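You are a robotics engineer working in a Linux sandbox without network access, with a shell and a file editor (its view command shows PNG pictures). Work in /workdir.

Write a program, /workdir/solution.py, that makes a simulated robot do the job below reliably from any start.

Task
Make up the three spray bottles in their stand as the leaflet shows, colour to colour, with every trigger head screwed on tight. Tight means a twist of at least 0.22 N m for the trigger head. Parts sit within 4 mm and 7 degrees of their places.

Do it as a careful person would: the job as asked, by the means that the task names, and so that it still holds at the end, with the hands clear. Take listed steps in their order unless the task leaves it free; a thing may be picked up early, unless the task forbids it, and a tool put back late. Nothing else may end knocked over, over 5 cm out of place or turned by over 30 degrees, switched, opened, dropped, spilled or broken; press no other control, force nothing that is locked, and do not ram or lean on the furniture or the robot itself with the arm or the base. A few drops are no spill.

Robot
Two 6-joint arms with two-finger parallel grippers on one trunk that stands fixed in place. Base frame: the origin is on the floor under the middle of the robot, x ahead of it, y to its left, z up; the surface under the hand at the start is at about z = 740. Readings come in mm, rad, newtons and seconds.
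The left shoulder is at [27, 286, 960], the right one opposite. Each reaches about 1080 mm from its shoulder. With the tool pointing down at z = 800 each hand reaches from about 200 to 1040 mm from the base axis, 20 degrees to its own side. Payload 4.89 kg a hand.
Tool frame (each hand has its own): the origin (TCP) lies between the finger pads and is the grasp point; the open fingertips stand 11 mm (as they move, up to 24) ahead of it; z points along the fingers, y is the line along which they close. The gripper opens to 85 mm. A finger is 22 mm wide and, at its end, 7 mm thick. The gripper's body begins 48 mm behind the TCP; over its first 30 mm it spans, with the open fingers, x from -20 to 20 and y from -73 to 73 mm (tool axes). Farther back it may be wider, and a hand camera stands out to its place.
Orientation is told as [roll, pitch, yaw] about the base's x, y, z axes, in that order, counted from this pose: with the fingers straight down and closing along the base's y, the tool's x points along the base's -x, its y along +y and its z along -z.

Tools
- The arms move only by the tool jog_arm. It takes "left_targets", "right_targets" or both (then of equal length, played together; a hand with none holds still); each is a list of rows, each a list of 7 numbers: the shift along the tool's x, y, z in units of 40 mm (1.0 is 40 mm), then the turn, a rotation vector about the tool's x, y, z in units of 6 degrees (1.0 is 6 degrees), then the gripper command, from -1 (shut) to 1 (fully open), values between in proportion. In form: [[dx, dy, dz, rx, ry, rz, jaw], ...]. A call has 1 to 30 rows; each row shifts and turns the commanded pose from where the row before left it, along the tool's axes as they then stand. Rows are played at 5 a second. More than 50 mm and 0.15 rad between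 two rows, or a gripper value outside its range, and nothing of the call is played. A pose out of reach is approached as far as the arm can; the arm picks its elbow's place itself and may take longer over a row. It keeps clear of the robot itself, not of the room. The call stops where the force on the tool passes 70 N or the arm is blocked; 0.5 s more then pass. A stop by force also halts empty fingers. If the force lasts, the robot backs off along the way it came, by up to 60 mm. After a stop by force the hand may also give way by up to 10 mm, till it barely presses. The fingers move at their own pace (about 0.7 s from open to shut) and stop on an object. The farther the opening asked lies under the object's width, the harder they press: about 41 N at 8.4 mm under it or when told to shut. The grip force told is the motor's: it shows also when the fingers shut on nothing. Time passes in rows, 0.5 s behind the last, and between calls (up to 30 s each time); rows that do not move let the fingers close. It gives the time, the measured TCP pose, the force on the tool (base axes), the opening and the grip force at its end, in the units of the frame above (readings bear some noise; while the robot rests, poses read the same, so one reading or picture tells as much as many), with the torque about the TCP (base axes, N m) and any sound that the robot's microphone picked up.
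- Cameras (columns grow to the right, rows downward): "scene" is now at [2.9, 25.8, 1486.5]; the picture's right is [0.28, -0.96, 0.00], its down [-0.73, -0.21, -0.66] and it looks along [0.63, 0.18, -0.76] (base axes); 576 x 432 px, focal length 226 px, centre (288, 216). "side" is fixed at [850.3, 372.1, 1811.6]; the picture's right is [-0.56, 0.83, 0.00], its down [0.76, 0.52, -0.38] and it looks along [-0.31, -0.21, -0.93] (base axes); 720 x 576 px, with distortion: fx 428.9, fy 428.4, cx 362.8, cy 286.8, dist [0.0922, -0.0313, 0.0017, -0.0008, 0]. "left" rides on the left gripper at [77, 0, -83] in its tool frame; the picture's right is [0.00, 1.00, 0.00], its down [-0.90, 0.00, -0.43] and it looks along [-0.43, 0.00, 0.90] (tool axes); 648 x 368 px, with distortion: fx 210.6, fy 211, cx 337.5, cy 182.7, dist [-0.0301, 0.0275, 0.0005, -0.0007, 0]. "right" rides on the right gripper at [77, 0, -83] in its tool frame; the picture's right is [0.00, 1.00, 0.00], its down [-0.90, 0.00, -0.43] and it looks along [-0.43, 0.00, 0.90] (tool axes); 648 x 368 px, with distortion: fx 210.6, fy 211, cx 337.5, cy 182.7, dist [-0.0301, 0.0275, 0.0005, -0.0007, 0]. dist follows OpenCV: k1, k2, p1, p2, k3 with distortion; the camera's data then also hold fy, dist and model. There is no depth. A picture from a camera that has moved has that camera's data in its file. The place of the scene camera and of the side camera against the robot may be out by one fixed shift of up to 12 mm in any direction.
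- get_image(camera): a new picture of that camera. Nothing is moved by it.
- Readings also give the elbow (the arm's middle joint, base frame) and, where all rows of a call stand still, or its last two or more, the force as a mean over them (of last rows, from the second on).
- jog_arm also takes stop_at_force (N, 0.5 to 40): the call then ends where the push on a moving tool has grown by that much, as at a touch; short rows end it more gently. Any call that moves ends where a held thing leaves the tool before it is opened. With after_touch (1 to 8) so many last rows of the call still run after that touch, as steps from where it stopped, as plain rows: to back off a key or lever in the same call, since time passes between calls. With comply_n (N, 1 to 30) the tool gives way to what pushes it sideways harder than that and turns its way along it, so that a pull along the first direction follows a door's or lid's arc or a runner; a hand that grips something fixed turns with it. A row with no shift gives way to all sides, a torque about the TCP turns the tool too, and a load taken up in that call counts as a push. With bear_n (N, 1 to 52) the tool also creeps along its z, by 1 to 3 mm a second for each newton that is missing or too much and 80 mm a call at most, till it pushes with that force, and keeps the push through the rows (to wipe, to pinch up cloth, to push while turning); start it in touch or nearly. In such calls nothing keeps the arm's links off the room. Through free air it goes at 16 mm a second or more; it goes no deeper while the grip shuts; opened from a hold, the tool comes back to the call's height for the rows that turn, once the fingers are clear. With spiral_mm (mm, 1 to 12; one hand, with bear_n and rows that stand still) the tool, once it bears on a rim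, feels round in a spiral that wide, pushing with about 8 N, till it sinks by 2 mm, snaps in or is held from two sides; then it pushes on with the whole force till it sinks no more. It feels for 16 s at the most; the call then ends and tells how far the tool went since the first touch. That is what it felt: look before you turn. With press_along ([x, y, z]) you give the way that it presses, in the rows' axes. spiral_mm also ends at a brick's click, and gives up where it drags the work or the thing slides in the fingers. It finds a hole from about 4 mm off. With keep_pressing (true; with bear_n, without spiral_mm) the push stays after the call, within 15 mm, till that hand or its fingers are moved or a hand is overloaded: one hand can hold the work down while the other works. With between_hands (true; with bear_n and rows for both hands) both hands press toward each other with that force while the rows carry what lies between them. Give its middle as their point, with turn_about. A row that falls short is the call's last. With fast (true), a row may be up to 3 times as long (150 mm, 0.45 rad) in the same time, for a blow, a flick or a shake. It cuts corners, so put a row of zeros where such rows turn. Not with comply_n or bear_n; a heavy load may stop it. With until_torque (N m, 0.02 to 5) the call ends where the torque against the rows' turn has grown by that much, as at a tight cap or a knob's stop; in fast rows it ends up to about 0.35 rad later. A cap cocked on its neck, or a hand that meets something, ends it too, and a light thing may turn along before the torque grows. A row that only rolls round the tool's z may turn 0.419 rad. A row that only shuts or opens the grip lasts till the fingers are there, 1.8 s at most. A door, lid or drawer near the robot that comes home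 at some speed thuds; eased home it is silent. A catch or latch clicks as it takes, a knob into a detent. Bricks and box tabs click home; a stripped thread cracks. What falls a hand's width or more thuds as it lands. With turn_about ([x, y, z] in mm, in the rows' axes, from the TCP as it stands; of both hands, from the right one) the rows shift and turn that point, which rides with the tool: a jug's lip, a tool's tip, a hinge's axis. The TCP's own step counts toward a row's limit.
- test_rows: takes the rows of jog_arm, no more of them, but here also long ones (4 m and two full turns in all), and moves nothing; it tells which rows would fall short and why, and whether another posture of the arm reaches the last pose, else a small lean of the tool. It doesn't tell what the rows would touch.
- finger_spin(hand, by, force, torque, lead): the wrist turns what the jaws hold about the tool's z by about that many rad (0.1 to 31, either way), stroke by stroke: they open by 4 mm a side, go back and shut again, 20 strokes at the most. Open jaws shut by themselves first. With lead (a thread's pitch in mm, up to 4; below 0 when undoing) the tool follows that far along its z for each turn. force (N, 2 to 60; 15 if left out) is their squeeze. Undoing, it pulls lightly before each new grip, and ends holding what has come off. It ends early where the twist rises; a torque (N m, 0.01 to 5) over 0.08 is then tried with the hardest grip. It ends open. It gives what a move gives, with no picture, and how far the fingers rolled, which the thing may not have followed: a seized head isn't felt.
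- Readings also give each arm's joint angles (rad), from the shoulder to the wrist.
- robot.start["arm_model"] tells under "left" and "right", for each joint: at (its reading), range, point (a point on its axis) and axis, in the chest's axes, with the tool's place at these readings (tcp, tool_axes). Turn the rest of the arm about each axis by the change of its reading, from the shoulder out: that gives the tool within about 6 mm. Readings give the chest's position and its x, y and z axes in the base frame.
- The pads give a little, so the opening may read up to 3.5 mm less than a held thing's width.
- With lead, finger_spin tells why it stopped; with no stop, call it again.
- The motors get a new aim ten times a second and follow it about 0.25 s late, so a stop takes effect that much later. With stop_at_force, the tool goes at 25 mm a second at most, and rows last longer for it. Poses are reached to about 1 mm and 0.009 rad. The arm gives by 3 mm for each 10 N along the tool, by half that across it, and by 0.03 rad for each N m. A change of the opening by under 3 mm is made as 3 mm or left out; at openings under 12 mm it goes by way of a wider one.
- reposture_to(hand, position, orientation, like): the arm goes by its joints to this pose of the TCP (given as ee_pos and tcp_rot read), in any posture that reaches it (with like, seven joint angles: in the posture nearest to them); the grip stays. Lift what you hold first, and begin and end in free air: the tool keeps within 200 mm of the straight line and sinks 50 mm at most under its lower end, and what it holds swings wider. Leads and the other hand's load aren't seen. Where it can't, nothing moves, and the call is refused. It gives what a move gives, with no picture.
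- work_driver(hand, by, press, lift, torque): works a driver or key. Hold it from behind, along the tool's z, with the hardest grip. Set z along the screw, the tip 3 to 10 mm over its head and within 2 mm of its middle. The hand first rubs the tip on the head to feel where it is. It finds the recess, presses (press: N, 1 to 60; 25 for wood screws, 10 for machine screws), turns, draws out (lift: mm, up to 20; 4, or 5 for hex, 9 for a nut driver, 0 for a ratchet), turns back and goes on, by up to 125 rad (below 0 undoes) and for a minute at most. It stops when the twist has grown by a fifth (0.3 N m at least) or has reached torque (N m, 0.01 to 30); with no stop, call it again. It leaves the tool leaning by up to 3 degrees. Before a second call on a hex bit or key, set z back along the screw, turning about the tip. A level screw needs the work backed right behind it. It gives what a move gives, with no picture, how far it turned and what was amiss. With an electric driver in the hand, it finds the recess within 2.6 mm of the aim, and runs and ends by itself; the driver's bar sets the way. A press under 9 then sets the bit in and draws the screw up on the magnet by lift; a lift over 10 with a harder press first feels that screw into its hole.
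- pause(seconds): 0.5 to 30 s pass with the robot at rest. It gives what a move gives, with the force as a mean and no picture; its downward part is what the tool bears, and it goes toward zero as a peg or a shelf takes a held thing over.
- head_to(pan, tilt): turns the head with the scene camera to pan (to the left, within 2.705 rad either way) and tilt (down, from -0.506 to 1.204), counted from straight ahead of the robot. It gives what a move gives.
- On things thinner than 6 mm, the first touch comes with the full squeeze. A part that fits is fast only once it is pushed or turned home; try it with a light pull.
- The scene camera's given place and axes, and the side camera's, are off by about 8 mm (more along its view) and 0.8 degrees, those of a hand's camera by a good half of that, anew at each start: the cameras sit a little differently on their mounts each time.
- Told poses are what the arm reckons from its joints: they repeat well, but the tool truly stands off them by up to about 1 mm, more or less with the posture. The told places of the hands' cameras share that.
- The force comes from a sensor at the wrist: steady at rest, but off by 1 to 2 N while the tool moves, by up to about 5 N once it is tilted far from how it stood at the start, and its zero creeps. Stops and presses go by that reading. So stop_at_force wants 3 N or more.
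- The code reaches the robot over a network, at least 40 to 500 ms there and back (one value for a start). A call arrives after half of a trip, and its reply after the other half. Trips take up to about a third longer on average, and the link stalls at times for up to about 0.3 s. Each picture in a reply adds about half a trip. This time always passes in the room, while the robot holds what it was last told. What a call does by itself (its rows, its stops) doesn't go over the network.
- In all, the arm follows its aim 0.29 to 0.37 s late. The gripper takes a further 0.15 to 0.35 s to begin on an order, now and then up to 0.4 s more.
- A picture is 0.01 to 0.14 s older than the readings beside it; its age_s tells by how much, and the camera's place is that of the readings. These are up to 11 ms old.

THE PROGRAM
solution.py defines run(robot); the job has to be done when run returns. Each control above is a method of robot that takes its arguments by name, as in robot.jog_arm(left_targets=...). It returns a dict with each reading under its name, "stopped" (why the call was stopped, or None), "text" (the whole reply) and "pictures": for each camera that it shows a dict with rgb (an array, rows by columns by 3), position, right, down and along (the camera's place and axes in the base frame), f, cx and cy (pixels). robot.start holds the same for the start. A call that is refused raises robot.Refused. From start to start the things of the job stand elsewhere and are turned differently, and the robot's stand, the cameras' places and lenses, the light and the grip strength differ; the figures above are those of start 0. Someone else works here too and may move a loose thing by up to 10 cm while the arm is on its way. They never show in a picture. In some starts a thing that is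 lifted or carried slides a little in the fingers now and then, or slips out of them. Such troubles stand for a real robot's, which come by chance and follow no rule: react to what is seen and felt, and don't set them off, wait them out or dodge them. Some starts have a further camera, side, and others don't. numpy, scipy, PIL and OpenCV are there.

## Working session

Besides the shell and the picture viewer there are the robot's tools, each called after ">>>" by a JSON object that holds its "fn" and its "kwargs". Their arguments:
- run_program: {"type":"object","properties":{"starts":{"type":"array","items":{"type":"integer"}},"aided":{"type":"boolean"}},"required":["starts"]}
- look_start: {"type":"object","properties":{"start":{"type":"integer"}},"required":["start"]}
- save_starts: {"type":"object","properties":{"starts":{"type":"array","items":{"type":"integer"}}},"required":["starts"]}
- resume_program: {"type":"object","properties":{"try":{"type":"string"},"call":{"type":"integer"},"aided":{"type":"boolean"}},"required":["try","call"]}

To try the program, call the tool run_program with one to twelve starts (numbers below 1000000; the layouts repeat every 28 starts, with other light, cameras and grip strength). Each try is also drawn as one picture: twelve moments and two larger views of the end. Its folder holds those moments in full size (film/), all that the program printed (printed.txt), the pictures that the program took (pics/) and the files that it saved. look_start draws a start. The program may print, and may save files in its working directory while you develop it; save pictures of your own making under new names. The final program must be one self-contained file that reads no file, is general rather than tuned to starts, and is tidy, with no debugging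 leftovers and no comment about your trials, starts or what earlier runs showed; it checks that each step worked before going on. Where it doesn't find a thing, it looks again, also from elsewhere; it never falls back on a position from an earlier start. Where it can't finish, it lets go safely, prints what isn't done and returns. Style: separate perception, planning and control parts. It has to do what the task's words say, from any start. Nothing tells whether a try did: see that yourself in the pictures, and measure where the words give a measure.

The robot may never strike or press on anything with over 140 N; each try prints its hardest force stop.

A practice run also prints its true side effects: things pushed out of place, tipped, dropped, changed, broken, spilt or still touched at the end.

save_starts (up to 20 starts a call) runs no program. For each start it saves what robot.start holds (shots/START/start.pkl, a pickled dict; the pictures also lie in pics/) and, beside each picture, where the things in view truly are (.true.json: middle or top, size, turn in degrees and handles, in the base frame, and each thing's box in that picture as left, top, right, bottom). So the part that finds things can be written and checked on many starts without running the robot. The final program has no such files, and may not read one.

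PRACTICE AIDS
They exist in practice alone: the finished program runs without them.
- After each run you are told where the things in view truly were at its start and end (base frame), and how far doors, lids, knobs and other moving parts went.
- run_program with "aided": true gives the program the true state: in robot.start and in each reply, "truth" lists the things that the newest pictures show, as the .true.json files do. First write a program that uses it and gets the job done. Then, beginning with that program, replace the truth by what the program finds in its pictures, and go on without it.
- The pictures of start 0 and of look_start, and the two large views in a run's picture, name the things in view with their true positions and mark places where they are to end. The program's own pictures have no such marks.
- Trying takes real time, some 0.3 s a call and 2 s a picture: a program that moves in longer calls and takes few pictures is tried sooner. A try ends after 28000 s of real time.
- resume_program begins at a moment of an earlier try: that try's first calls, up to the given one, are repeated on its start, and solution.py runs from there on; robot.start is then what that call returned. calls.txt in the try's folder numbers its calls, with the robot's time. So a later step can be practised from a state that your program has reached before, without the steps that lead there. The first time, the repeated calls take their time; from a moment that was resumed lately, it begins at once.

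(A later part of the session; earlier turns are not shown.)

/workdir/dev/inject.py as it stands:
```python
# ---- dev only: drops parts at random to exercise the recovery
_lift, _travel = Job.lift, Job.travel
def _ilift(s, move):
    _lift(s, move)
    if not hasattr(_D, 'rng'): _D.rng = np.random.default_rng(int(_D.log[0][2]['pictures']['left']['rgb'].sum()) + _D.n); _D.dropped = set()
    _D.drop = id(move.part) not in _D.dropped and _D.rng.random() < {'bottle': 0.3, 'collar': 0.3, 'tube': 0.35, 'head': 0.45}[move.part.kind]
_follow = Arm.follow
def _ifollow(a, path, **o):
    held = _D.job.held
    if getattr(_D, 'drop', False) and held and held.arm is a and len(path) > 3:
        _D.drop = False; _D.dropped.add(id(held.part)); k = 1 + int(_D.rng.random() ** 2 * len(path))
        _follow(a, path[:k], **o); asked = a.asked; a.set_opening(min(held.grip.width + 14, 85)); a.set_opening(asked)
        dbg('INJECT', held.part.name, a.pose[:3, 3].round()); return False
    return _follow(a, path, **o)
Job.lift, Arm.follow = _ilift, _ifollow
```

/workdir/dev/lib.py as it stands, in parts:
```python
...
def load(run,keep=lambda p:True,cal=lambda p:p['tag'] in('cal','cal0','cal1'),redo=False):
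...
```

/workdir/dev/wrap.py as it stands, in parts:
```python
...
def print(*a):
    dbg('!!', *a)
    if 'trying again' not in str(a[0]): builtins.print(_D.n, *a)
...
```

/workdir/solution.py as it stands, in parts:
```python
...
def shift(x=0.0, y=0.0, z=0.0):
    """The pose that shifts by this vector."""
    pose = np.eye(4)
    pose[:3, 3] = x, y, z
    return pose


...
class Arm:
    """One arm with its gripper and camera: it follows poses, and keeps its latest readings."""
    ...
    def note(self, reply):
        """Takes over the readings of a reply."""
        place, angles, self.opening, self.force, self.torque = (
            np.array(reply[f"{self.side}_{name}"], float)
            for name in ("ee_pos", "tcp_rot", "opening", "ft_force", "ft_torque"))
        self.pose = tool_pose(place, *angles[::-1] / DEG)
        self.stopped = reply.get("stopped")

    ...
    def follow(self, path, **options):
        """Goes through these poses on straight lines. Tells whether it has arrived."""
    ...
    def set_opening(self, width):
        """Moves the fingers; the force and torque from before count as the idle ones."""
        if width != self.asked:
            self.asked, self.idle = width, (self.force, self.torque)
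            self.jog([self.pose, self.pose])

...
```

```bash
cd /workdir; sed -n '1400,1990p' solution.py
```

```text
class Trouble(Exception):
    """A step didn't work out; it may be taken again."""


class Blocked(Trouble):
    """A hand can't get somewhere."""


class Failure(Exception):
    """The job can't be finished."""


class Arm:
    """One arm with its gripper and camera: it follows poses, and keeps its latest readings."""

    def __init__(self, robot, side):
        self.robot, self.side = robot, side
        self.kinematics = Kinematics(robot.start["arm_model"][side], np.array(robot.start["chest position"]))
        self.camera = Camera(robot.start["pictures"][side])
        self.other = None
        self.asked = 85.0
        self.trail = []
        self.note(robot.start)
        self.idle = self.force, self.torque

    def note(self, reply):
        """Takes over the readings of a reply."""
        place, angles, self.opening, self.force, self.torque = (
            np.array(reply[f"{self.side}_{name}"], float)
            for name in ("ee_pos", "tcp_rot", "opening", "ft_force", "ft_torque"))
        self.pose = tool_pose(place, *angles[::-1] / DEG)
        self.stopped = reply.get("stopped")

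    def view(self):
        """A new picture from this hand's camera."""
        picture = self.robot.get_image(camera=self.side)["pictures"][self.side]
        view = View(self.camera, picture, self.pose, float(self.opening))
        self.pose = view.tool
        return view

    def views(self, poses):
        """A picture from each of these poses, which lie close together."""
        views = []
        for pose in poses:
            if not self.is_at(pose, 1.5, 0.5):
                self.follow([pose])
            views.append(self.view())
        return views

    def rows(self, poses):
        """The rows that make the steps from each of these poses to the next."""
        jaw = min(self.asked / 42.5 - 1, 1.0)
        return [[*map(float, np.r_[(inverse(a) @ b)[:3, 3] / 40, rotation_between(a, b) / 6]), jaw]
                for a, b in zip(poses, poses[1:])]

    def jog(self, poses, **options):
        """Plays the steps from the first of these poses on, in one call."""
        self.note(self.robot.jog_arm(**{f"{self.side}_targets": self.rows(poses)}, **options))

    def can_follow(self, path):
        """Whether the robot has nothing against this path: it is in reach and clear of the robot itself."""
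        poses = [path[k] for k in np.unique(np.linspace(0, len(path) - 1, 30).round().astype(int))]
        try:
            reply = self.robot.test_rows(**{f"{self.side}_targets": self.rows([self.pose, *poses])})
        except self.robot.Refused:
            return True
        return "fall short" not in reply["text"]

    def follow(self, path, **options):
        """Goes through these poses on straight lines. Tells whether it has arrived."""
        poses = []
        for a, b in zip([self.pose, *path], path):
            count = int(max(np.divide(gap(a, b), (46, 8)))) + 1
            poses += [blend(a, b, (k + 1) / count) for k in range(count)]
        for first in range(0, len(poses), 30):
            batch = poses[first:first + 30]
            self.trail.append(self.pose)
            self.jog([self.pose, *batch], **options)
            self.trail += [] if self.stopped else batch[:-1]
            if not self.stopped and not self.is_at(batch[-1], 3, 1.5) and self.is_at(batch[-1], 40, 8):
                self.jog([self.pose, batch[-1]], **options)
            if self.stopped or not self.is_at(batch[-1], 5, 2):
                return False
        return True

    @contextlib.contextmanager
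    def excursion(self):
        """Afterwards the hand goes back by the way it came."""
        self.trail = []
        yield
        if not self.follow(self.trail[::-1]):
            raise Blocked("no way back")

    def is_at(self, pose, millimetres, degrees):
        return all(np.less(gap(self.pose, pose), (millimetres, degrees)))

    def feel_to(self, goal, force=5.0):
        """Goes straight to a goal, slowly at first and at last, till it touches something. Gives the way left."""
        start, length = self.pose, max(gap(self.pose, goal)[0], 0.1)
        stations = np.linspace(0, length, int(length / 2.3) + 2)[1:]
        stations = stations[(stations < 30) | (stations > length - 22)]
        self.follow([blend(start, goal, station / length) for station in stations], stop_at_force=force)
        return gap(self.pose, goal)[0]

    def rise(self, height):
        return self.follow([shift(z=height) @ self.pose])

    def set_opening(self, width):
        """Moves the fingers; the force and torque from before count as the idle ones."""
        if width != self.asked:
            self.asked, self.idle = width, (self.force, self.torque)
            self.jog([self.pose, self.pose])

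    @property
    def load(self):
        """The force from what the fingers have shut on."""
        return self.force - self.idle[0]

    @property
    def twisting(self):
        """The clockwise torque on what the fingers have shut on."""
        return self.torque[2] - self.idle[1][2]

    @property
    def gripping(self):
        return self.opening > self.asked + 2.5

    def holds(self, grip):
        """Whether something of this grip's width is between the fingers."""
        return self.gripping and abs(self.opening - grip.width) < 5


# ======================================================================================
# The job
# ======================================================================================

SURVEY = {  # place, yaw, pitch and roll of the tool for the first pictures
    "right": [(470, -330, 1080, 0, 15, 0), (580, -200, 1090, -80, 10, 0), (720, -300, 1070, 0, 5, -10),
              (720, -60, 1070, 20, 0, 0), (560, -120, 1090, 80, 10, 0), (460, -30, 1080, 10, 15, 10),
              (540, -330, 1080, 80, 0, -10)],
    "left": [(470, 720, 1080, 10, 15, 0), (580, 660, 1090, 80, 10, 0), (700, 720, 1080, 0, 5, 10),
             (600, 560, 1080, -80, 10, 10), (740, 470, 1070, 15, 0, 0), (700, 200, 1070, 0, 5, -10),
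             (560, 260, 1090, -80, 10, 0), (470, 150, 1080, 0, 15, 0), (540, 380, 1080, 80, 5, -10),
             (470, 440, 1070, 0, 15, 0)]}
SIGHTS = np.array([(0, 0, 1), (-1, 1, 2), (-1, -1, 2), (1, 1, 2), (1, -1, 2)])  # directions to look from
DROPS_IN_FROM = {"bottle": 15, "collar": 24, "tube": 10, "head": 7}  # this near to its seat, a part is guided by it
PROBING_STEP = {"bottle": 6, "collar": 4, "tube": 7, "head": 3}  # how far aside it is tried after meeting a rim
SLIDING_ROOM = {"bottle": 20, "collar": 6, "tube": 0, "head": 28}  # room under it, in case it has slid down
THREAD_ANGLE = 740.0  # degrees from the start of the thread till a head is tight
TIGHTENING_TORQUE = 0.36  # N m, safely over the 0.22 that the job asks for
JAMMING_TORQUE = 0.25  # N m, at which a bottle has turned up against its pocket
POCKET_PLAY = 6.0  # degrees by which a bottle can turn in its pocket, either way


class Job:
    """The steps of the leaflet, each checked and, where it went wrong, taken again."""

    def __init__(self, robot):
        self.arms = {side: Arm(robot, side) for side in PARKING}
        for arm, other in itertools.permutations(self.arms.values()):
            arm.other = other
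        self.scene = Scene()
        self.planner = Planner(self.scene, list(self.arms.values()))
        self.working = None
        self.held = None
        self.pockets = {}
        self.faults = []

    def do(self):
        """All bottles first, then the collars, the dip tubes and the trigger heads."""
        scene = self.scene
        self.survey()
        self.read_stand()
        for parts in (scene.bottles.values(), scene.collars, scene.tubes, scene.heads.values()):
            self.fit_all(list(parts))

    # ---- getting about

    def use(self, arm):
        """Makes way for this arm: the other one goes to its parking place, unless it holds something."""
        if self.working not in (None, arm) and not self.working.gripping:
            self.travel(self.working, PARKING[self.working.side])
        self.working = arm

    def held_by(self, arm):
        return self.held if self.held and self.held.arm is arm else None

    def travel(self, arm, goal, onward=()):
        """Takes a hand, and what it holds, to a pose; only if it could also go on along the onward poses."""
        self.use(arm)
        held = self.held_by(arm)
        spheres = held.spheres if held else hand_spheres(round(float(arm.opening)))
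        routes = self.planner.routes(arm, arm.pose, goal, spheres, held and held.part)
        path = next((path for path in routes if arm.can_follow([*path, *onward])), None)
        if path is None:
            self.planner.shun(goal)
            raise Blocked("no way there")
        arrived = arm.follow(path)
        self.check_hold()
        if not arrived:
            self.planner.shun(goal)
            arm.rise(25)
            raise Blocked("stopped on the way")

    # ---- looking

    def survey(self):
        """Takes pictures of the whole table with both hands' cameras, from above all that stands on it."""
        for arm in self.arms.values():
            arm.rise(max(1110 - arm.pose[2, 3], 1))
        triplets = []
        for side, stations in SURVEY.items():
            arm, taken = self.arms[side], []
            arm.other.follow([PARKING[arm.other.side]])
            for station in stations:
                taken.append(arm.views(tool_pose(station[:3], *station[3:]) @ TRIPLET))
            arm.camera.calibrate([view for triplet in taken for view in triplet[:2]])
            for view in itertools.chain(*taken):
                view.settle()
            triplets += taken
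            self.working = arm
        views = [triplet[0] for triplet in triplets]
        self.scene.take_in(triplets)
        self.scene.find_parts(views)
        self.scene.find_spots(views)

    def look(self, point, distance, arm=None, subject=None, toward=UP):
        """Three pictures of a point, from places next to each other."""
        arms = [arm] if arm else [self.held.arm] if self.held else self.planner.arms
        held = self.held_by(arms[0])
        spheres = held.spheres if held else hand_spheres(85)
        for _ in range(6):
            found = self.planner.viewpoint(point, distance, arms, spheres, subject, toward)
            if found is None:
                break
            arm, poses = found
            with contextlib.suppress(Blocked):
                self.travel(arm, poses[0], poses[1:])
                if held:
                    return held.masked(arm.views(poses))
                arm.set_opening(85)
                return arm.views(poses)
        raise Blocked("no place to look from")

    def examine(self, part, point, arm):
        """Looks closely at a point of a part, from above or else aslant. Gives views that show the part."""
        for toward in SIGHTS:
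            views = self.look(point, 200, arm, part, toward)
            if self.scene.look_closely(part, views):
                return views
            self.planner.shun(views[0].tool)
        part.lose(part.middle)
        raise Trouble("it isn't where it was")

    def find(self, part):
        """Looks for a part that isn't where it was: on the seats near that place, then ever farther from it."""
        scene, near = self.scene, part.last_seen
        with contextlib.suppress(Blocked):
            if self.find_on_seat(part):
                return
        grid = block((330, 560, 790), range(-380, 800, 230), (TABLE,))
        places = sorted(grid, key=lambda place: np.linalg.norm(place - near))
        sights = [(np.r_[near[:2], TABLE], side) for side in SIGHTS]
        views = []
        for place, toward in sights + [(place, UP) for place in places]:
            with contextlib.suppress(Blocked):
                triplet = self.look(place, 340, toward=toward)
                scene.take_in([triplet])
                views = triplet + views[::3][:2]
                if scene.seek(part, views, place, part.shape.radius + 180):
                    other_side = unit((part.middle - triplet[0].eye) * (1, 1, 0)) + 3 * UP
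                    both = triplet + self.look(part.middle, 240, subject=part, toward=other_side)
                    if scene.seek(part, both, part.middle, part.shape.radius + 40):
                        return scene.sift_clutter()
            part.pose = None
        raise Failure(f"the {part.name} is nowhere to be seen")

    def find_on_seat(self, part):
        """Whether a part has dropped onto a seat near where it was lost; it may sit there, or be perched on it."""
        for seat in self.seats(part):
            targets = self.targets(part, seat)
            if np.linalg.norm((targets[0, :3, 3] - part.last_seen)[:2]) < 70:
                views = self.look(apply(targets[0], part.shape.vertices[-1] * UP), 240)
                if part.kind != "head" and self.scene.sits(part, targets[0], views):
                    part.pose, part.seat, part.done = targets[0], seat, True
                    return True
                turns = targets if part.kind == "head" else targets[:1]
                part.seat = seat
                for height in (-2, 14, 28):
                    if self.scene.choose(part, views, shift(z=height) @ turns, tries=len(turns)):
                        part.seat = seat if part.kind == "head" else None
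                        return True
                part.seat = None
        return False

    def find_stand(self):
        """Looks where the stand is now, with all that sits in it. Tells how far it has moved."""
        scene, stand = self.scene, self.scene.stand
        corners = apply(stand.pose, STAND.vertices)
        for toward in SIGHTS:
            views = self.look(stand.middle, 400, subject=stand, toward=toward)
            if scene.look_closely(stand, views) or scene.sits(stand, stand.pose, views):
                return np.abs(apply(stand.pose, STAND.vertices) - corners).max()
        raise Trouble("the stand can't be made out")

    def read_stand(self):
        """Looks at the stand's long sides till its front and the colour of each pocket are plain."""
        stand, views = self.scene.stand, []
        if stand.pose is None:
            self.find(stand)
        for x, side in itertools.product((0, -90, 90), (-1, 1)):
            with contextlib.suppress(Blocked):
                toward = stand.pose[:3, :3] @ (0, side, 1)
                views += self.look(apply(stand.pose, (x, 28 * side, 30)), 280, subject=stand, toward=toward)
            self.scene.choose(stand, views, [stand.pose])
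            front, colours, sureness = read_marks(stand.pose, views)
            if sureness > 3:
                break
        stand.pose, self.pockets = front, dict(zip(colours, POCKETS))

    # ---- choosing what to do

    def seats(self, part):
        """What a part can still go on."""
        if part.kind in ("stand", "bottle"):
            return [self.scene.stand] * (part.kind == "bottle")
        taken = [other.seat for other in self.scene.parts if other.kind == part.kind and other is not part]
        return [bottle for bottle in self.scene.bottles.values()
                if bottle not in taken and (part.kind != "head" or bottle.colour == part.colour)]

    def targets(self, part, seat):
        """The poses in which a part sits on its seat. A head's thread is best started from the first one."""
        x = self.pockets[part.colour] if part.kind == "bottle" else 0
        yaws = np.arange(0, 360, 180 if part.kind == "bottle" else 15)
        if part.kind == "head":
            front = 180 * round(yaw_of(inverse(seat.pose) @ self.scene.stand.pose) / 180)
            yaws = front + THREAD_ANGLE - 2 * POCKET_PLAY + yaws
        return np.array([seat.pose @ shift(x, 0, SEAT_HEIGHTS[part.kind]) @ turn(z=yaw) for yaw in yaws])

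    def plan(self, part, seat):
        """The next move for a part, if there is one; a head that is on its neck is only gripped."""
        return self.planner.next_move(part, part.pose, seat, part.pose[None] if part.seat else self.targets(part, seat))

    def plan_surely(self, part, seat):
        """The best move whose end the robot itself finds clear of its body."""
        for _ in range(6):
            move = self.plan(part, seat)
            if move is None or part.seat:
                return move
            self.use(move.arm)
            placing = move.target @ move.grasp
            routes = self.planner.routes(move.arm, move.arm.pose, shift(z=move.hover) @ placing, move.spheres, part)
            path = next(routes, None)
            if path is None or move.arm.can_follow([*path, placing]):
                return move
            self.planner.shun(placing)
        return None

    def choose_work(self, parts):
        """The part to fit next and its seat, such that the other parts get seats that suit them too."""
        pairs = [(part, seat) for part in parts for seat in self.seats(part)]
        if parts[0].kind in ("bottle", "head"):
            return min(pairs, key=lambda pair: (not pair[0].seat, pair[0].troubles // 2, tilt_of(pair[0].pose) // 30))
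        moves = [self.plan(*pair) for pair in pairs]
        costs = np.array([move.cost + 3 * (move.arm is not self.working) if move else 1e3 for move in moves])
        costs = costs.reshape(len(parts), -1)
        rows, columns = linear_sum_assignment(costs)
        first = np.argmin(costs[rows, columns] + [1e3 * (part.troubles // 2) for part in parts])
        return pairs[rows[first] * costs.shape[1] + columns[first]]

    def fit_all(self, parts):
        """Puts each of three parts of a kind on its seat."""
        part = None
        for _ in range(30):
            for lost in parts:
                if lost.pose is None:
                    self.find(lost)
            left = [part for part in parts if not part.done]
            if not left:
                return
            if part not in left:
                part, seat = self.choose_work(left)
            try:
                self.advance(part, seat)
            except Trouble as trouble:
                print(f"{part.name}: {trouble}; trying again")
                self.let_go()
                part.troubles += 1
                if part.troubles > 9:
                    break
                part = None
        raise Failure(f"the {parts[0].kind}s could not all be fitted")

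    def advance(self, part, seat):
        """Looks at a part closely, and takes it one step on: toward its seat, onto it, or down its thread."""
        move = self.plan(part, seat)
        point = (part.pose @ move.grasp)[:3, 3] if move else part.middle
        for _ in range(2):
            before, views = part.middle, self.examine(part, point, move and move.arm)
            point = part.middle
            if np.linalg.norm(point - before) < 25:
                break
        if part.kind == "head":
            offset = part.pose[:3, 3] - self.targets(part, seat)[0, :3, 3]
            part.seat = seat if np.abs(offset).max() < 9 else None
        move = self.plan_surely(part, seat)
        if move is None:
            self.planner.shun(views[0].tool)
            raise Trouble("no room to take it")
        self.take(move, views)
        if part.seat:
            self.screw_on(move)
        else:
            self.lift(move)
            self.put(move)
            self.release(move)
            if move.seat:
                self.check_seat(move)

    # ---- taking and putting

    def take(self, move, views):
        """Grips a part, after making sure on the way down that it hasn't been moved."""
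        arm, part = move.arm, move.part
        grasping = part.pose @ move.grasp
        self.travel(arm, grasping @ shift(z=-STAND_OFF), [grasping, shift(*move.lift[-1]) @ grasping])
        arm.set_opening(move.grip.opening)
        try:
            for back in (32, 0):
                view = arm.view()
                if not self.scene.still_there(part, view, views):
                    raise Trouble("it has been moved")
                views, grasping = [*views, view], part.pose @ move.grasp
                arm.follow([grasping @ shift(z=(inverse(grasping) @ arm.pose)[2, 3])])
                if arm.feel_to(grasping @ shift(z=-back)) > 4:
                    self.planner.shun(grasping)
                    raise Trouble("the hand met something")
            if arm.stopped:
                arm.follow([arm.pose @ shift(z=-1.5)])
            if part.kind != "tube" and not self.scene.still_there(part, arm.view(), views):
                raise Trouble("it isn't between the fingers")
            arm.set_opening(move.grip.squeeze)
            if not arm.holds(move.grip):
                self.planner.shun(grasping)
                raise Trouble("the grip failed")
        except Trouble:
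            if part.troubles:
                self.planner.shun(grasping)
            arm.set_opening(move.grip.opening)
            arm.follow([grasping @ shift(z=-STAND_OFF)])
            raise
        self.held, move.origin = move, part.pose

    def lift(self, move):
        """Brings the gripped part clear of its place."""
        arm, start = move.arm, move.arm.pose
        lifted = arm.follow([shift(*step) @ start for step in move.lift], stop_at_force=20)
        self.check_hold()
        if not lifted:
            self.planner.shun(start)
            raise Trouble("it is caught on something")
        move.part.turned = 0.0

    def check_hold(self):
        """Makes sure that the held part is still between the fingers."""
        move = self.held
        if move and not move.arm.holds(move.grip):
            self.held = None
            move.part.lose(apply(move.arm.pose @ inverse(move.grasp), move.part.shape.middle), dropped=True)
            move.arm.set_opening(move.grip.opening)
            move.arm.rise(30)
            raise Trouble("it slipped out of the fingers")

    def approach(self, move):
        """Brings the held part high over its target. Gives views of both."""
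        arm, resting = move.arm, move.target @ move.grasp
        high, low = (shift(z=move.hover + room) @ resting for room in (SLIDING_ROOM[move.part.kind], 0))
        for way in [[self.planner.peek(move, high), high]] * (move.seat is not None) + [[high], [low]]:
            with contextlib.suppress(Blocked):
                self.travel(arm, way[0], [*way[1:], resting])
                views = arm.views(way)
                self.check_hold()
                return views
        raise Blocked("no way there")

    def inspect(self, move):
        """Has the other hand's camera look from the side how the part lies between the fingers."""
        arm, part = move.arm, move.part
        part.pose = arm.pose @ inverse(move.grasp)
        sides = [side * arm.pose[:3, 1] + 0.5 * UP for side in (1, -1)]
        arm.other.set_opening(85)
        with arm.other.excursion(), contextlib.suppress(Blocked):
            views = self.look(part.middle - 20 * UP, 260, arm.other, part, sides)
            views = [view.without(gripper_shape(move.grip.width), arm.pose) for view in views]
            tool = self.scene.frame_shown(move.seat, views) @ arm.pose if move.seat else arm.pose
            spin = 4 if part.kind == "head" else 0.5
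            move.grasp = held_grasp(part, move.grasp, [view.told_in(tool) for view in views], spin=spin)
        self.working = arm

    def aim(self, move, warily):
        """Brings the held part just over its target, going by what the cameras show of both.

        The hand's own camera plainly shows only a collar, and a bottle that is held from above.
        """
        arm, part, seat = move.arm, move.part, move.seat
        plain = part.kind == "collar" or (part.kind == "bottle" and tilt_of(move.grasp) > 115)
        for _ in range(3):
            views = self.approach(move)
            if plain:
                squash = min((arm.opening + 0.2) / move.grip.width, 1) if part.kind == "bottle" else 1
                own_views = [view.told_in(view.tool) for view in views]
                move.grasp = held_grasp(part, move.grasp, own_views, squash, 5 if warily else 0.5)
            if not seat:
                break
            on_seat = inverse(seat.pose) @ move.target
            moved = not self.scene.sight_seat(seat, move.masked(views), not warily) and self.find_stand() > 5
            move.target = seat.pose @ on_seat
            if not moved:
                break
        else:
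            raise Trouble("its seat isn't where it was")
        if not arm.is_at(views[-1].tool, 5, 2):
            self.travel(arm, views[-1].tool)
        if (warily or not plain) and (seat or part.kind == "bottle"):
            self.inspect(move)
        arrived = arm.follow([shift(z=move.hover) @ move.target @ move.grasp], stop_at_force=10)
        self.check_hold()
        if not arrived:
            raise Trouble("it can't be brought over its place")

    def put(self, move):
        """Lowers the held part till it rests on its target.

        Where it meets a rim, or nothing at all, it is aimed anew; after that it is tried all round that place.
        """
        arm, kind = move.arm, move.part.kind
        slack, beyond = (DROPS_IN_FROM[kind], 8) if move.seat else (11, 15)
        rings = [lathe((radius * PROBING_STEP[kind], 0))[first::5][:6] for radius, first in ((1, 0), (1.75, 2))]
        rounds = [[offset] for offset in rings[0]] if kind == "tube" else rings
        for attempt, offsets in enumerate([[], []] + rounds * (move.seat is not None)):
            self.aim(move, attempt > 0)
            resting_tool = move.target @ move.grasp
            for x, y, _ in offsets if len(offsets) else [np.zeros(3)]:
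                if x or y:
                    arm.follow([shift(x, y, move.hover) @ resting_tool])
                arm.feel_to(shift(x, y, -beyond) @ resting_tool)
                self.check_hold()
                if arm.pose[2, 3] < resting_tool[2, 3] + slack and (arm.stopped or attempt > 0 or not move.seat):
                    return
                arm.rise(resting_tool[2, 3] + move.hover - arm.pose[2, 3])
        raise Trouble("it doesn't go in")

    def release(self, move):
        """Opens the fingers and draws the hand back. A finger between cap and trigger must touch neither."""
        arm, part = move.arm, move.part
        part.pose, self.held = arm.pose @ inverse(move.grasp), None
        if part.kind == "head" and tilt_of(part.pose) < 20 and tilt_of(arm.pose) < 130:
            arm.set_opening(move.grip.width + 7)
            arm.feel_to(shift(*-18 * unit(arm.pose[:3, 2] * (1, 1, 0)) - 2 * UP) @ arm.pose)
        else:
            arm.set_opening(move.grip.opening)
        arm.follow([arm.pose @ shift(z=-STAND_OFF)])

    def check_seat(self, move):
        """Makes sure that a part has stayed on its seat."""
        part, scene = move.part, self.scene
        part.pose, top = move.target, apply(move.target, part.shape.vertices[-1] * UP)
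        if not (scene.sits(part, move.target, [move.arm.view()]) or scene.sits(part, move.target, self.look(top, 220))):
            part.lose(top, dropped=True)
            raise Trouble("it isn't plainly on its seat")
        part.seat, part.done = move.seat, part.kind != "head"

    def let_go(self):
        """Puts a part that is still in the hand back where it came from, or else gently down where it is."""
        move = self.held
        if move and not move.part.seat:
            move.target, move.seat = move.origin, None
            try:
                self.put(move)
            except Trouble:
                if self.held:
                    underside = apply(move.arm.pose @ inverse(move.grasp), move.part.shape.vertices)[:, 2].min()
                    move.arm.feel_to(shift(z=TABLE - underside) @ move.arm.pose, 4)
                    self.release(move)
                    move.part.lose(move.part.middle, dropped=True)
        if self.held:
            self.release(move)

    # ---- screwing

    def twist(self, move, angle, step, pitch=THREAD_PITCH, **options):
```

```bash
cd /workdir; python3 - <<'E'
import json,glob,os
L=[l.split() for l in open('runs/052_start850/calls.txt')]
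g=[l for l in L if len(l)>3 and l[3]=='get_image']
fs=sorted((f for f in glob.glob('runs/052_start850/pics/*.json') if not os.path.basename(f).startswith('000_') and 'true' not in f),key=lambda f:int(os.path.basename(f).split('_')[0]))
print(len(g),len(fs))
for l,f in zip(g,fs):
    if 715<int(l[0])<812:
        p=json.load(open(f)); print(l[0],l[1],os.path.basename(f),[round(x) for x in p['position']],[round(x,2) for x in p['along']])
E
sed -n '715,772p' runs/052_start850/calls.txt | tr '\n' ';'
```

```text
289 289
725 1298.3 782_left.json [530, 276, 1127] [0.42, -0.08, -0.9]
731 1309.3 788_right.json [370, -107, 979] [-0.0, 0.18, -0.98]
733 1310.5 790_right.json [336, -108, 979] [0.0, 0.18, -0.98]
735 1311.7 792_right.json [354, -139, 973] [-0.0, 0.18, -0.98]
740 1319.0 797_right.json [317, -100, 951] [0.28, -0.0, -0.96]
743 1325.3 800_right.json [349, -102, 914] [0.29, 0.02, -0.96]
746 1330.2 803_right.json [369, -103, 891] [0.29, 0.01, -0.96]
754 1340.7 811_right.json [375, -114, 1080] [-0.18, 0.0, -0.98]
756 1341.9 813_right.json [375, -148, 1080] [-0.18, -0.0, -0.98]
758 1343.4 816_right.json [408, -132, 1073] [-0.18, 0.0, -0.98]
761 1354.0 819_right.json [307, -148, 998] [0.38, 0.22, -0.9]
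763 1355.3 821_right.json [290, -118, 998] [0.37, 0.21, -0.9]
765 1356.5 823_right.json [273, -148, 985] [0.37, 0.21, -0.9]
768 1365.1 826_right.json [371, -100, 986] [0.15, 0.09, -0.98]
770 1366.4 828_right.json [352, -70, 987] [0.15, 0.09, -0.98]
772 1367.7 830_right.json [331, -102, 980] [0.16, 0.1, -0.98]
777 1377.2 835_right.json [320, -100, 959] [0.3, 0.02, -0.95]
780 1383.5 838_right.json [353, -102, 924] [0.31, 0.04, -0.95]
783 1388.4 841_right.json [376, -101, 901] [0.3, 0.03, -0.95]
793 1401.8 851_right.json [400, -94, 1079] [-0.18, -0.0, -0.98]
795 1403.1 853_right.json [399, -130, 1080] [-0.18, -0.0, -0.98]
797 1404.3 855_right.json [432, -112, 1074] [-0.18, -0.0, -0.98]
803 1422.1 862_left.json [292, 62, 1026] [0.32, -0.56, -0.76]
805 1423.4 864_left.json [324, 82, 1027] [0.33, -0.57, -0.76]
807 1424.6 866_left.json [294, 94, 1005] [0.32, -0.56, -0.76]
715 1288.0 s jog_arm;716 1289.0 s jog_arm;717 1289.9 s jog_arm;718 1290.9 s jog_arm;719 1291.8 s jog_arm;720 1292.8 s jog_arm;721 1293.8 s jog_arm;722 1295.4 s jog_arm;723 1297.0 s jog_arm;724 1298.2 s jog_arm;725 1298.3 s get_image;726 1299.1 s test_rows;727 1303.0 s jog_arm;728 1303.9 s jog_arm;729 1304.1 s test_rows;730 1309.1 s jog_arm;731 1309.3 s get_image;732 1310.3 s jog_arm;733 1310.5 s get_image;734 1311.6 s jog_arm;735 1311.7 s get_image;736 1313.6 s test_rows;737 1313.8 s test_rows;738 1317.2 s jog_arm;739 1318.8 s jog_arm;740 1319.0 s get_image;741 1320.2 s jog_arm;742 1325.2 s jog_arm;743 1325.3 s get_image;744 1326.5 s jog_arm;745 1330.1 s jog_arm;746 1330.2 s get_image;747 1331.8 s jog_arm;748 1334.4 s jog_arm;749 1335.8 s jog_arm;750 1336.7 s jog_arm;751 1337.0 s test_rows;752 1338.8 s jog_arm;753 1340.5 s jog_arm;754 1340.7 s get_image;755 1341.7 s jog_arm;756 1341.9 s get_image;757 1343.2 s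 jog_arm;758 1343.4 s get_image;759 1348.7 s test_rows;760 1353.9 s jog_arm;761 1354.0 s get_image;762 1355.1 s jog_arm;763 1355.3 s get_image;764 1356.4 s jog_arm;765 1356.5 s get_image;766 1363.3 s test_rows;767 1364.9 s jog_arm;768 1365.1 s get_image;769 1366.2 s jog_arm;770 1366.4 s get_image;771 1367.5 s jog_arm;772 1367.7 s get_image;
```

```bash
cd /workdir; python3 - <<'E'
import cv2,numpy as np
t=[]
for n in (788,800,803,811,826,838,841,851,862):
    import glob
    f=glob.glob(f'runs/052_start850/pics/{n}_*.png')[0]
    im=cv2.imread(f); cv2.putText(im,str(n),(5,25),0,0.8,(0,255,255),2); t.append(im)
cv2.imwrite('/tmp/s850.png',np.vstack([np.hstack(t[i:i+3]) for i in (0,3,6)]))
E
```

```text
(no output)
```

View /tmp/s850.png

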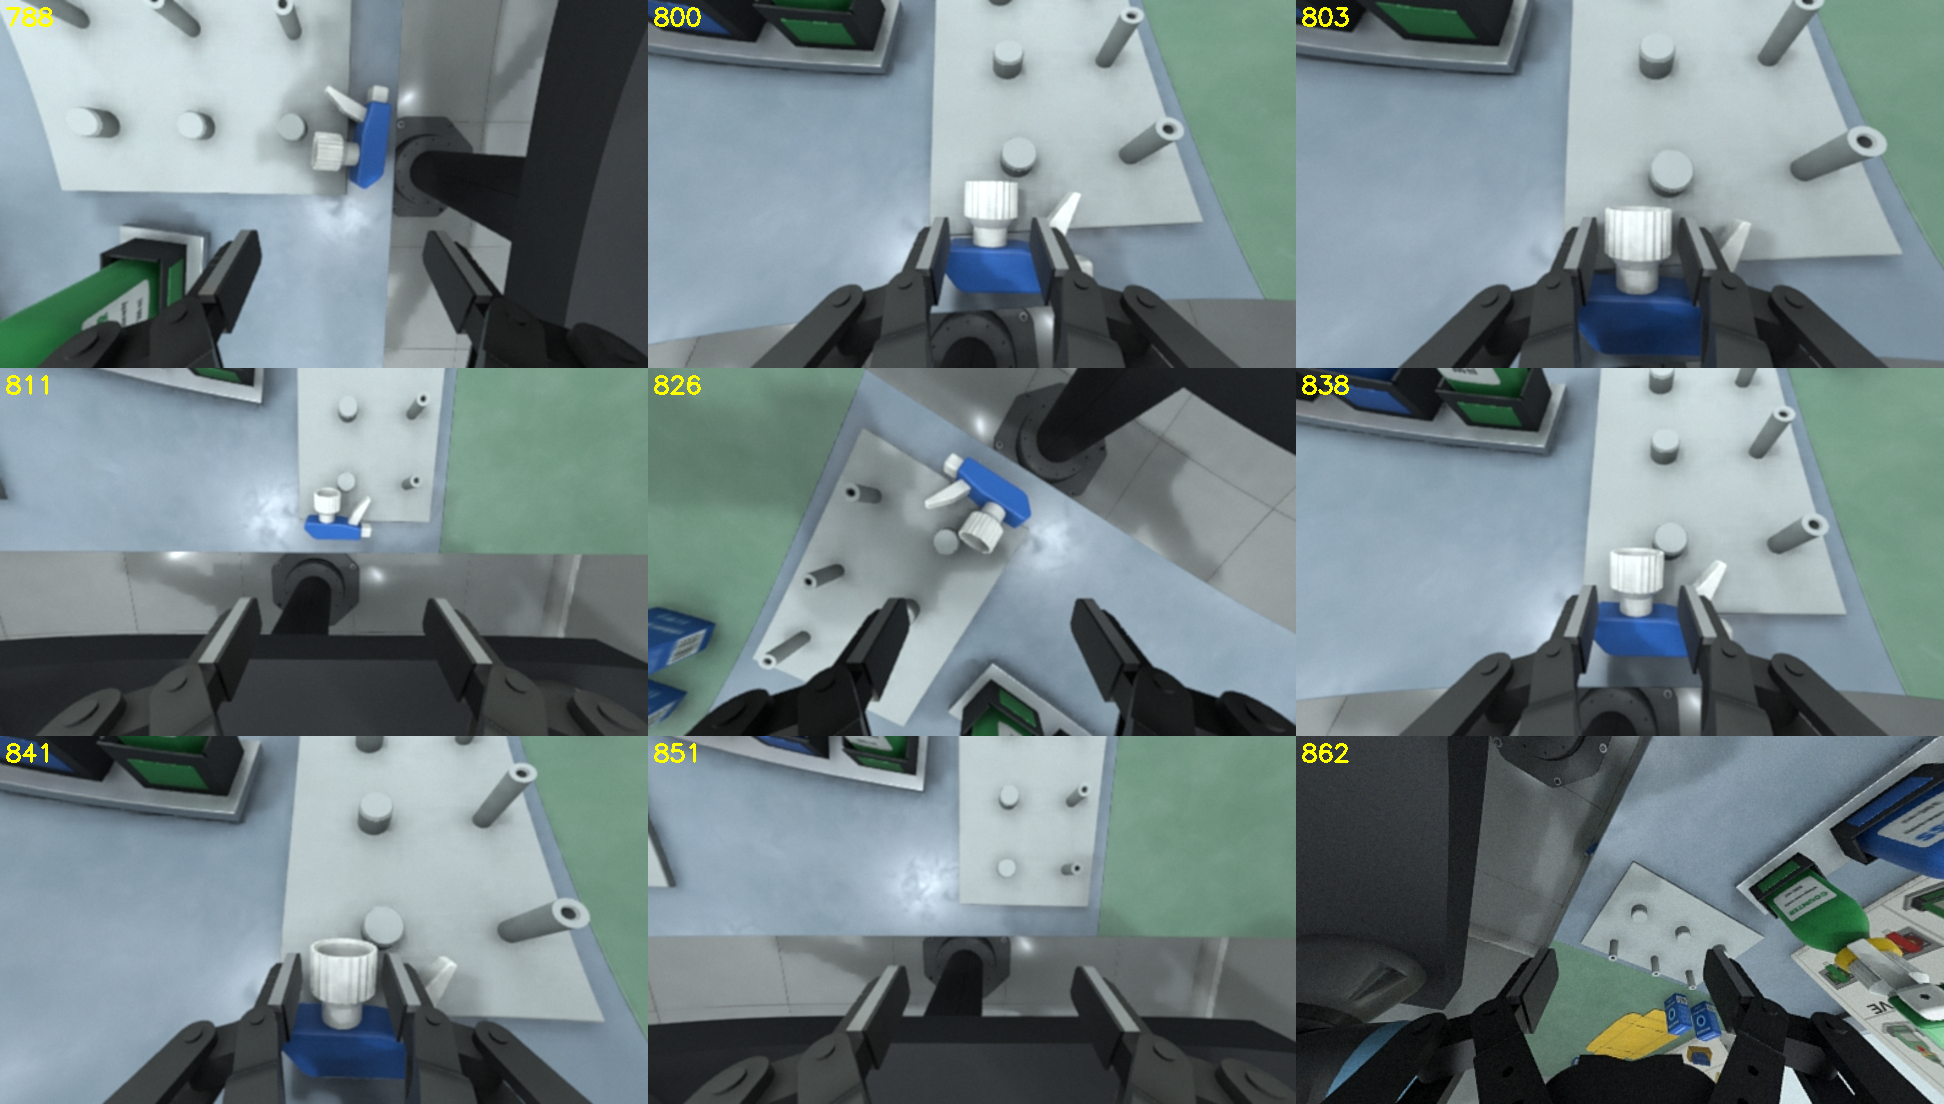

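```bash
cd /workdir
ls dev/bak/v051; cat dev/build.sh
cat > dev/e850.py <<'E'


def run(robot):
    side = "right"
    arm = Arm.__new__(Arm)
    arm.robot, arm.side, arm.asked, arm.trail = robot, side, 45.0, []
    r = robot.pause(seconds=0.5)
    arm.note(r)
    def say(tag):
        r = last[0]
        print(tag, 't', r['t'], 'pos', r['right_ee_pos'], 'open', r['right_opening'], 'grip', r['right_grasp_force'], 'F', r['right_ft_force'], 'T', r['right_ft_torque'], 'stopped', r['stopped'], [l for l in r['text'].split('\n') if 'sound' in l or 'heard' in l])
    last = [r]
    jog = robot.jog_arm
    class R:
        def jog_arm(self, **k):
            last[0] = jog(**k)
            return last[0]
    arm.robot = R()
    say('start')
    arm.set_opening(24); say('shut')
    robot.get_image(camera=side)
    for k in range(8):
        arm.follow([shift(z=6) @ arm.pose], stop_at_force=20); say('up')
        robot.get_image(camera=side)
    for k in range(3):
        last[0] = robot.pause(seconds=2); say('wait')
        robot.get_image(camera=side)
E
cat dev/p[1-5]_*.py dev/e850.py > solution.py
```

```text
p1_common.py
p2_shapes.py
p3_perception.py
p4_planning.py
p5_control.py
p6_job.py
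solution.py
#!/bin/sh
# ./build.sh -> clean solution ; ./build.sh dev -> with recording wrapper ; ./build.sh dev drop -> also random drops
cd /workdir/dev; cat p[0-9]_*.py > ../solution.py; [ "$1" = dev ] && cat wrap.py >> ../solution.py; [ "$2" = drop ] && cat inject.py >> ../solution.py
python -m py_compile ../solution.py && wc -l ../solution.py; rm -rf ../__pycache__
```

>>> {"fn": "resume_program", "kwargs": {"try": "052_start850", "call": 746}}

```text
start 850: the program ran to its end; ended at 1352 s after 25 calls; force stops 0; side effects: none; picture: runs/053_start850/film.png
truly, at the start (base frame, mm): bottle stand middle [590.0, 151.0, 763.0], turned -99.0 degrees; washroom refill bottle middle [584.0, 429.0, 834.0], turned -166.0 degrees; warning collar middle [466.0, 253.0, 745.0], turned -140.0 degrees; dip tube middle [415.0, -213.0, 835.0], turned -91.0 degrees; glass refill bottle middle [816.0, 429.0, 772.0], turned -97.0 degrees; warning collar middle [352.0, 352.0, 745.0], turned 47.0 degrees; dip tube middle [510.0, -214.0, 835.0], turned -91.0 degrees; counter refill bottle middle [474.0, 606.0, 826.0], turned -48.0 degrees; warning collar middle [469.0, 351.0, 751.0], turned 51.0 degrees; dip tube middle [605.0, -215.0, 835.0], turned -91.0 degrees; trigger head middle [421.0, 126.0, 757.0], turned 48.0 degrees; trigger head middle [360.0, -114.0, 762.0], turned 176.0 degrees; trigger head middle [522.0, -110.0, 782.0], turned -86.0 degrees; spray leaflet middle [844.0, 148.0, 873.0], turned -86.0 degrees; cistern block box middle [660.0, -335.0, 781.0], turned -86.0 degrees; trigger board middle [511.0, -154.0, 764.0], turned -91.0 degrees
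truly, at the end (base frame, mm): bottle stand middle [590.0, 151.0, 763.0], turned -99.0 degrees; washroom refill bottle middle [607.0, 264.0, 839.0], turned -99.0 degrees; warning collar middle [574.0, 38.0, 899.0], turned -162.0 degrees; dip tube middle [591.0, 151.0, 854.0], turned -52.0 degrees; glass refill bottle middle [590.0, 151.0, 839.0], turned -99.0 degrees; warning collar middle [607.0, 263.0, 899.0], turned 24.0 degrees; dip tube middle [606.0, 264.0, 854.0], turned -63.0 degrees; counter refill bottle middle [573.0, 37.0, 839.0], turned -99.0 degrees; warning collar middle [591.0, 151.0, 899.0], turned 42.0 degrees; dip tube middle [572.0, 38.0, 854.0], turned -69.0 degrees; trigger head middle [591.0, 266.0, 940.0], turned -99.0 degrees; trigger head middle [369.0, -113.0, 768.0], turned 179.0 degrees; trigger head middle [557.0, 40.0, 940.0], turned -98.0 degrees; trigger board middle [511.0, -154.0, 764.0], turned -91.0 degrees; cistern block box middle [660.0, -335.0, 781.0], turned -86.0 degrees; bleach ticket middle [586.0, 772.0, 771.0], turned -90.0 degrees
truly, parts that move: yellow display tray left front ear turns from 90 (shut) to 0 (open) degrees: 0 at the start, 0 to 0 on the way, 0 at the end; yellow display tray left inner wall turns from 90 (shut) to 0 (open) degrees: 0 at the start, 0 to 0 on the way, 0 at the end
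start t 1331.5 pos [368.5, -99.3, 777.7] open 45.3 grip 0.0 F [1.2, -0.2, -1.0] T [0.03, 0.0, 0.04] stopped None []
shut t 1333.1 pos [368.5, -99.3, 777.8] open 35.1 grip 32.0 F [1.4, 0.1, 0.0] T [0.02, 0.06, 0.02] stopped None []
up t 1334.4 pos [368.7, -99.2, 783.6] open 35.1 grip 31.4 F [0.7, 0.0, -1.8] T [0.01, -0.12, 0.0] stopped None []
up t 1335.6 pos [368.8, -99.0, 789.6] open 35.1 grip 32.1 F [0.6, 0.0, -1.7] T [0.02, -0.1, 0.01] stopped None []
up t 1337.0 pos [368.8, -99.2, 795.6] open 35.1 grip 31.5 F [1.4, 0.5, -2.1] T [-0.03, -0.08, -0.05] stopped None []
up t 1338.2 pos [368.7, -99.1, 801.0] open 35.1 grip 31.7 F [0.7, 0.3, -1.7] T [-0.02, -0.1, -0.03] stopped None []
up t 1339.5 pos [369.2, -98.9, 807.4] open 35.1 grip 32.0 F [0.6, 0.2, -1.7] T [0.0, -0.11, -0.02] stopped None []
up t 1340.8 pos [369.1, -99.2, 813.5] open 33.9 grip 1.5 F [0.6, 1.0, -1.2] T [-0.09, -0.09, -0.09] stopped None []
up t 1341.7 pos [368.9, -99.2, 814.3] open 24.3 grip 0.1 F [0.4, 0.2, -1.1] T [0.01, -0.11, -0.02] stopped stopped in row 1 (right hand): the held thing left the tool; the commanded pose is now the measured one []
up t 1343.2 pos [368.9, -99.2, 820.5] open 24.3 grip 0.0 F [1.2, 0.0, -1.5] T [0.01, -0.06, -0.01] stopped None []
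wait t 1346.2 pos [368.9, -99.1, 820.4] open 24.3 grip 0.1 F [1.1, 0.1, -1.4] T [0.01, -0.05, -0.01] stopped None []
wait t 1349.1 pos [368.9, -99.1, 820.4] open 24.3 grip 0.0 F [1.2, 0.1, -1.4] T [0.0, -0.04, -0.01] stopped None []
wait t 1352.0 pos [368.9, -99.1, 820.4] open 24.3 grip 0.0 F [1.1, 0.0, -1.4] T [0.01, -0.06, 0.0] stopped None []
```

```bash
cd /workdir; dev/build.sh; md5sum solution.py; python3 - <<'E'
import cv2,numpy as np,glob,os
fs=sorted(f for f in glob.glob('runs/053_start850/pics/*right.png'))
print(fs)
t=[]
for f in fs[-12:-3]:
    im=cv2.imread(f); cv2.putText(im,os.path.basename(f),(5,25),0,0.8,(0,255,255),2); t.append(im)
cv2.imwrite('/tmp/s850b.png',np.vstack([np.hstack(t[i:i+3]) for i in (0,3,6)]))
E
```

```text
2122 ../solution.py
91ffb15f2bac8a4c7b1cbf143a515fc1  solution.py
['runs/053_start850/pics/804_right.png', 'runs/053_start850/pics/807_right.png', 'runs/053_start850/pics/809_right.png', 'runs/053_start850/pics/811_right.png', 'runs/053_start850/pics/813_right.png', 'runs/053_start850/pics/815_right.png', 'runs/053_start850/pics/817_right.png', 'runs/053_start850/pics/819_right.png', 'runs/053_start850/pics/821_right.png', 'runs/053_start850/pics/824_right.png', 'runs/053_start850/pics/826_right.png', 'runs/053_start850/pics/828_right.png', 'runs/053_start850/pics/830_right.png']
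```

View /tmp/s850b.png

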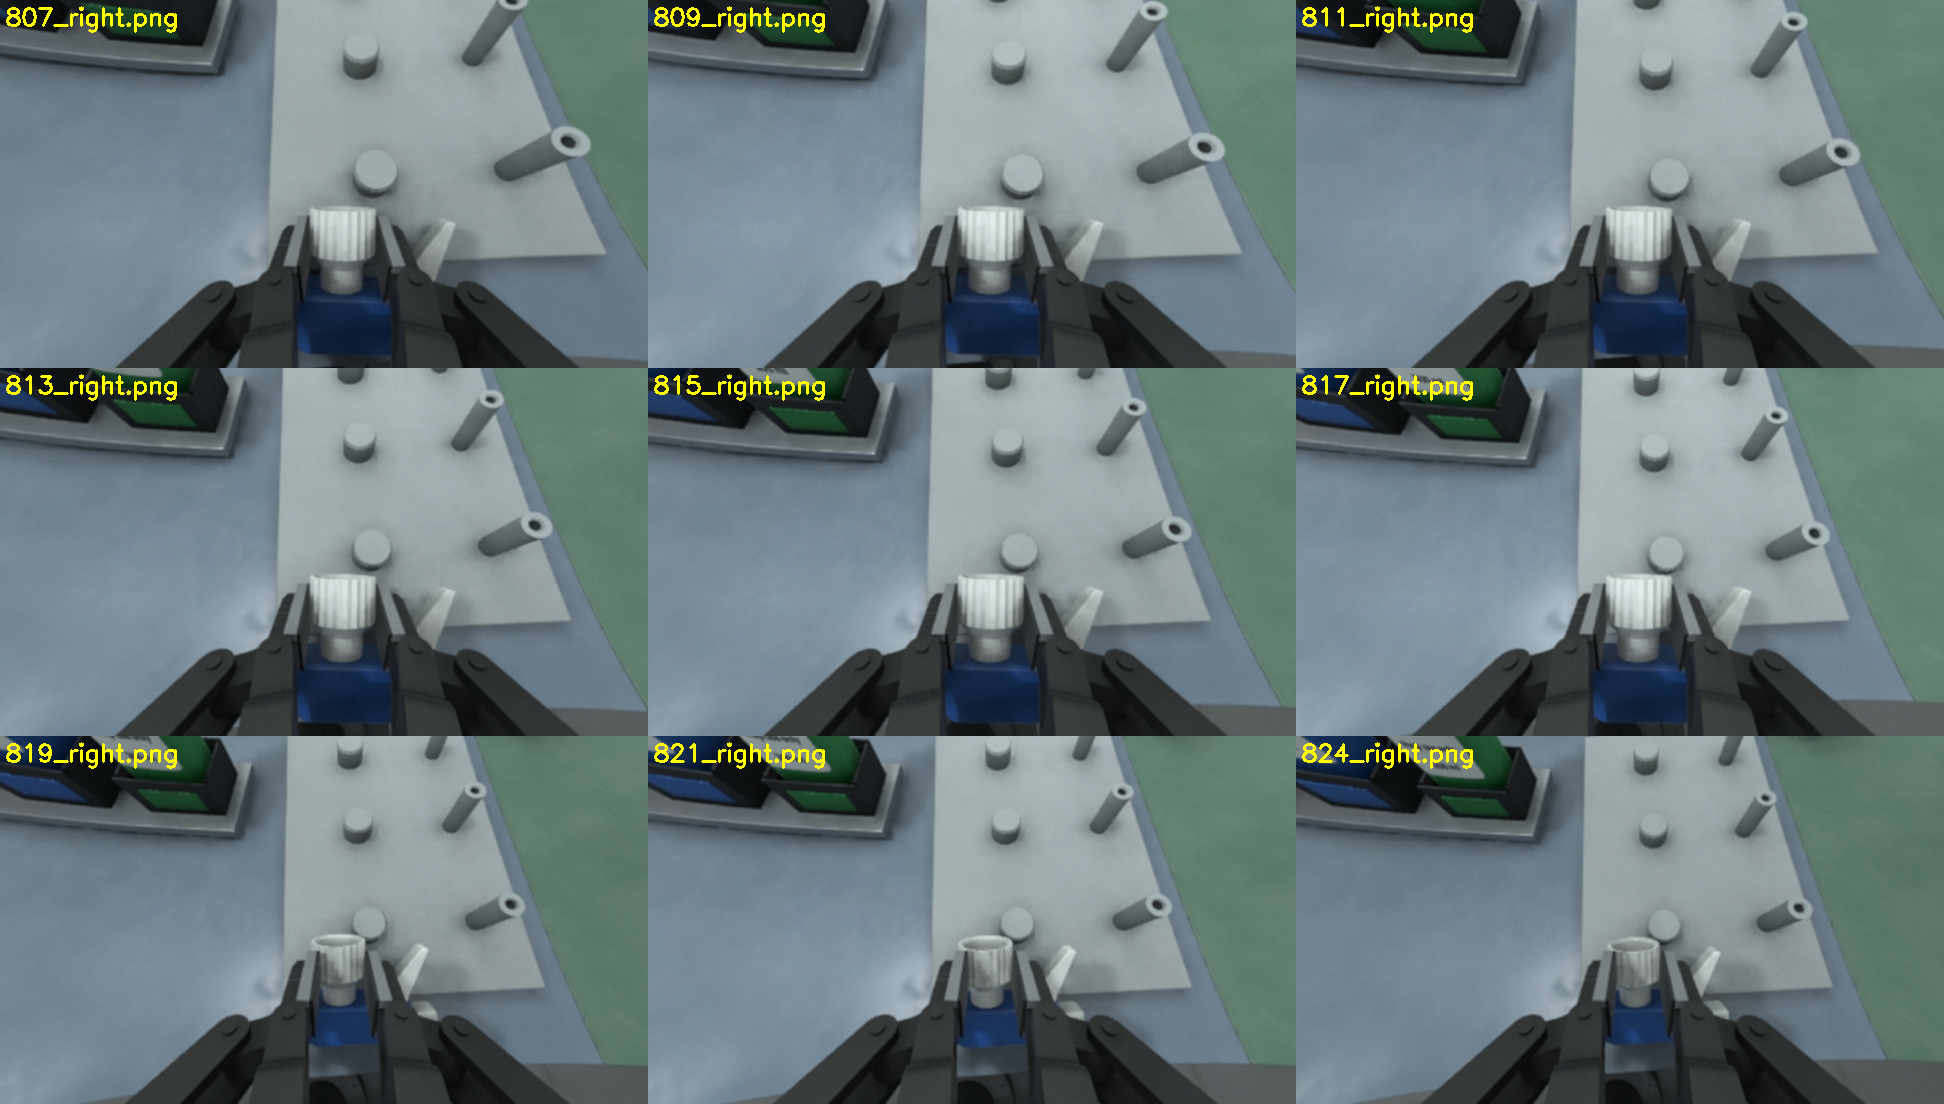

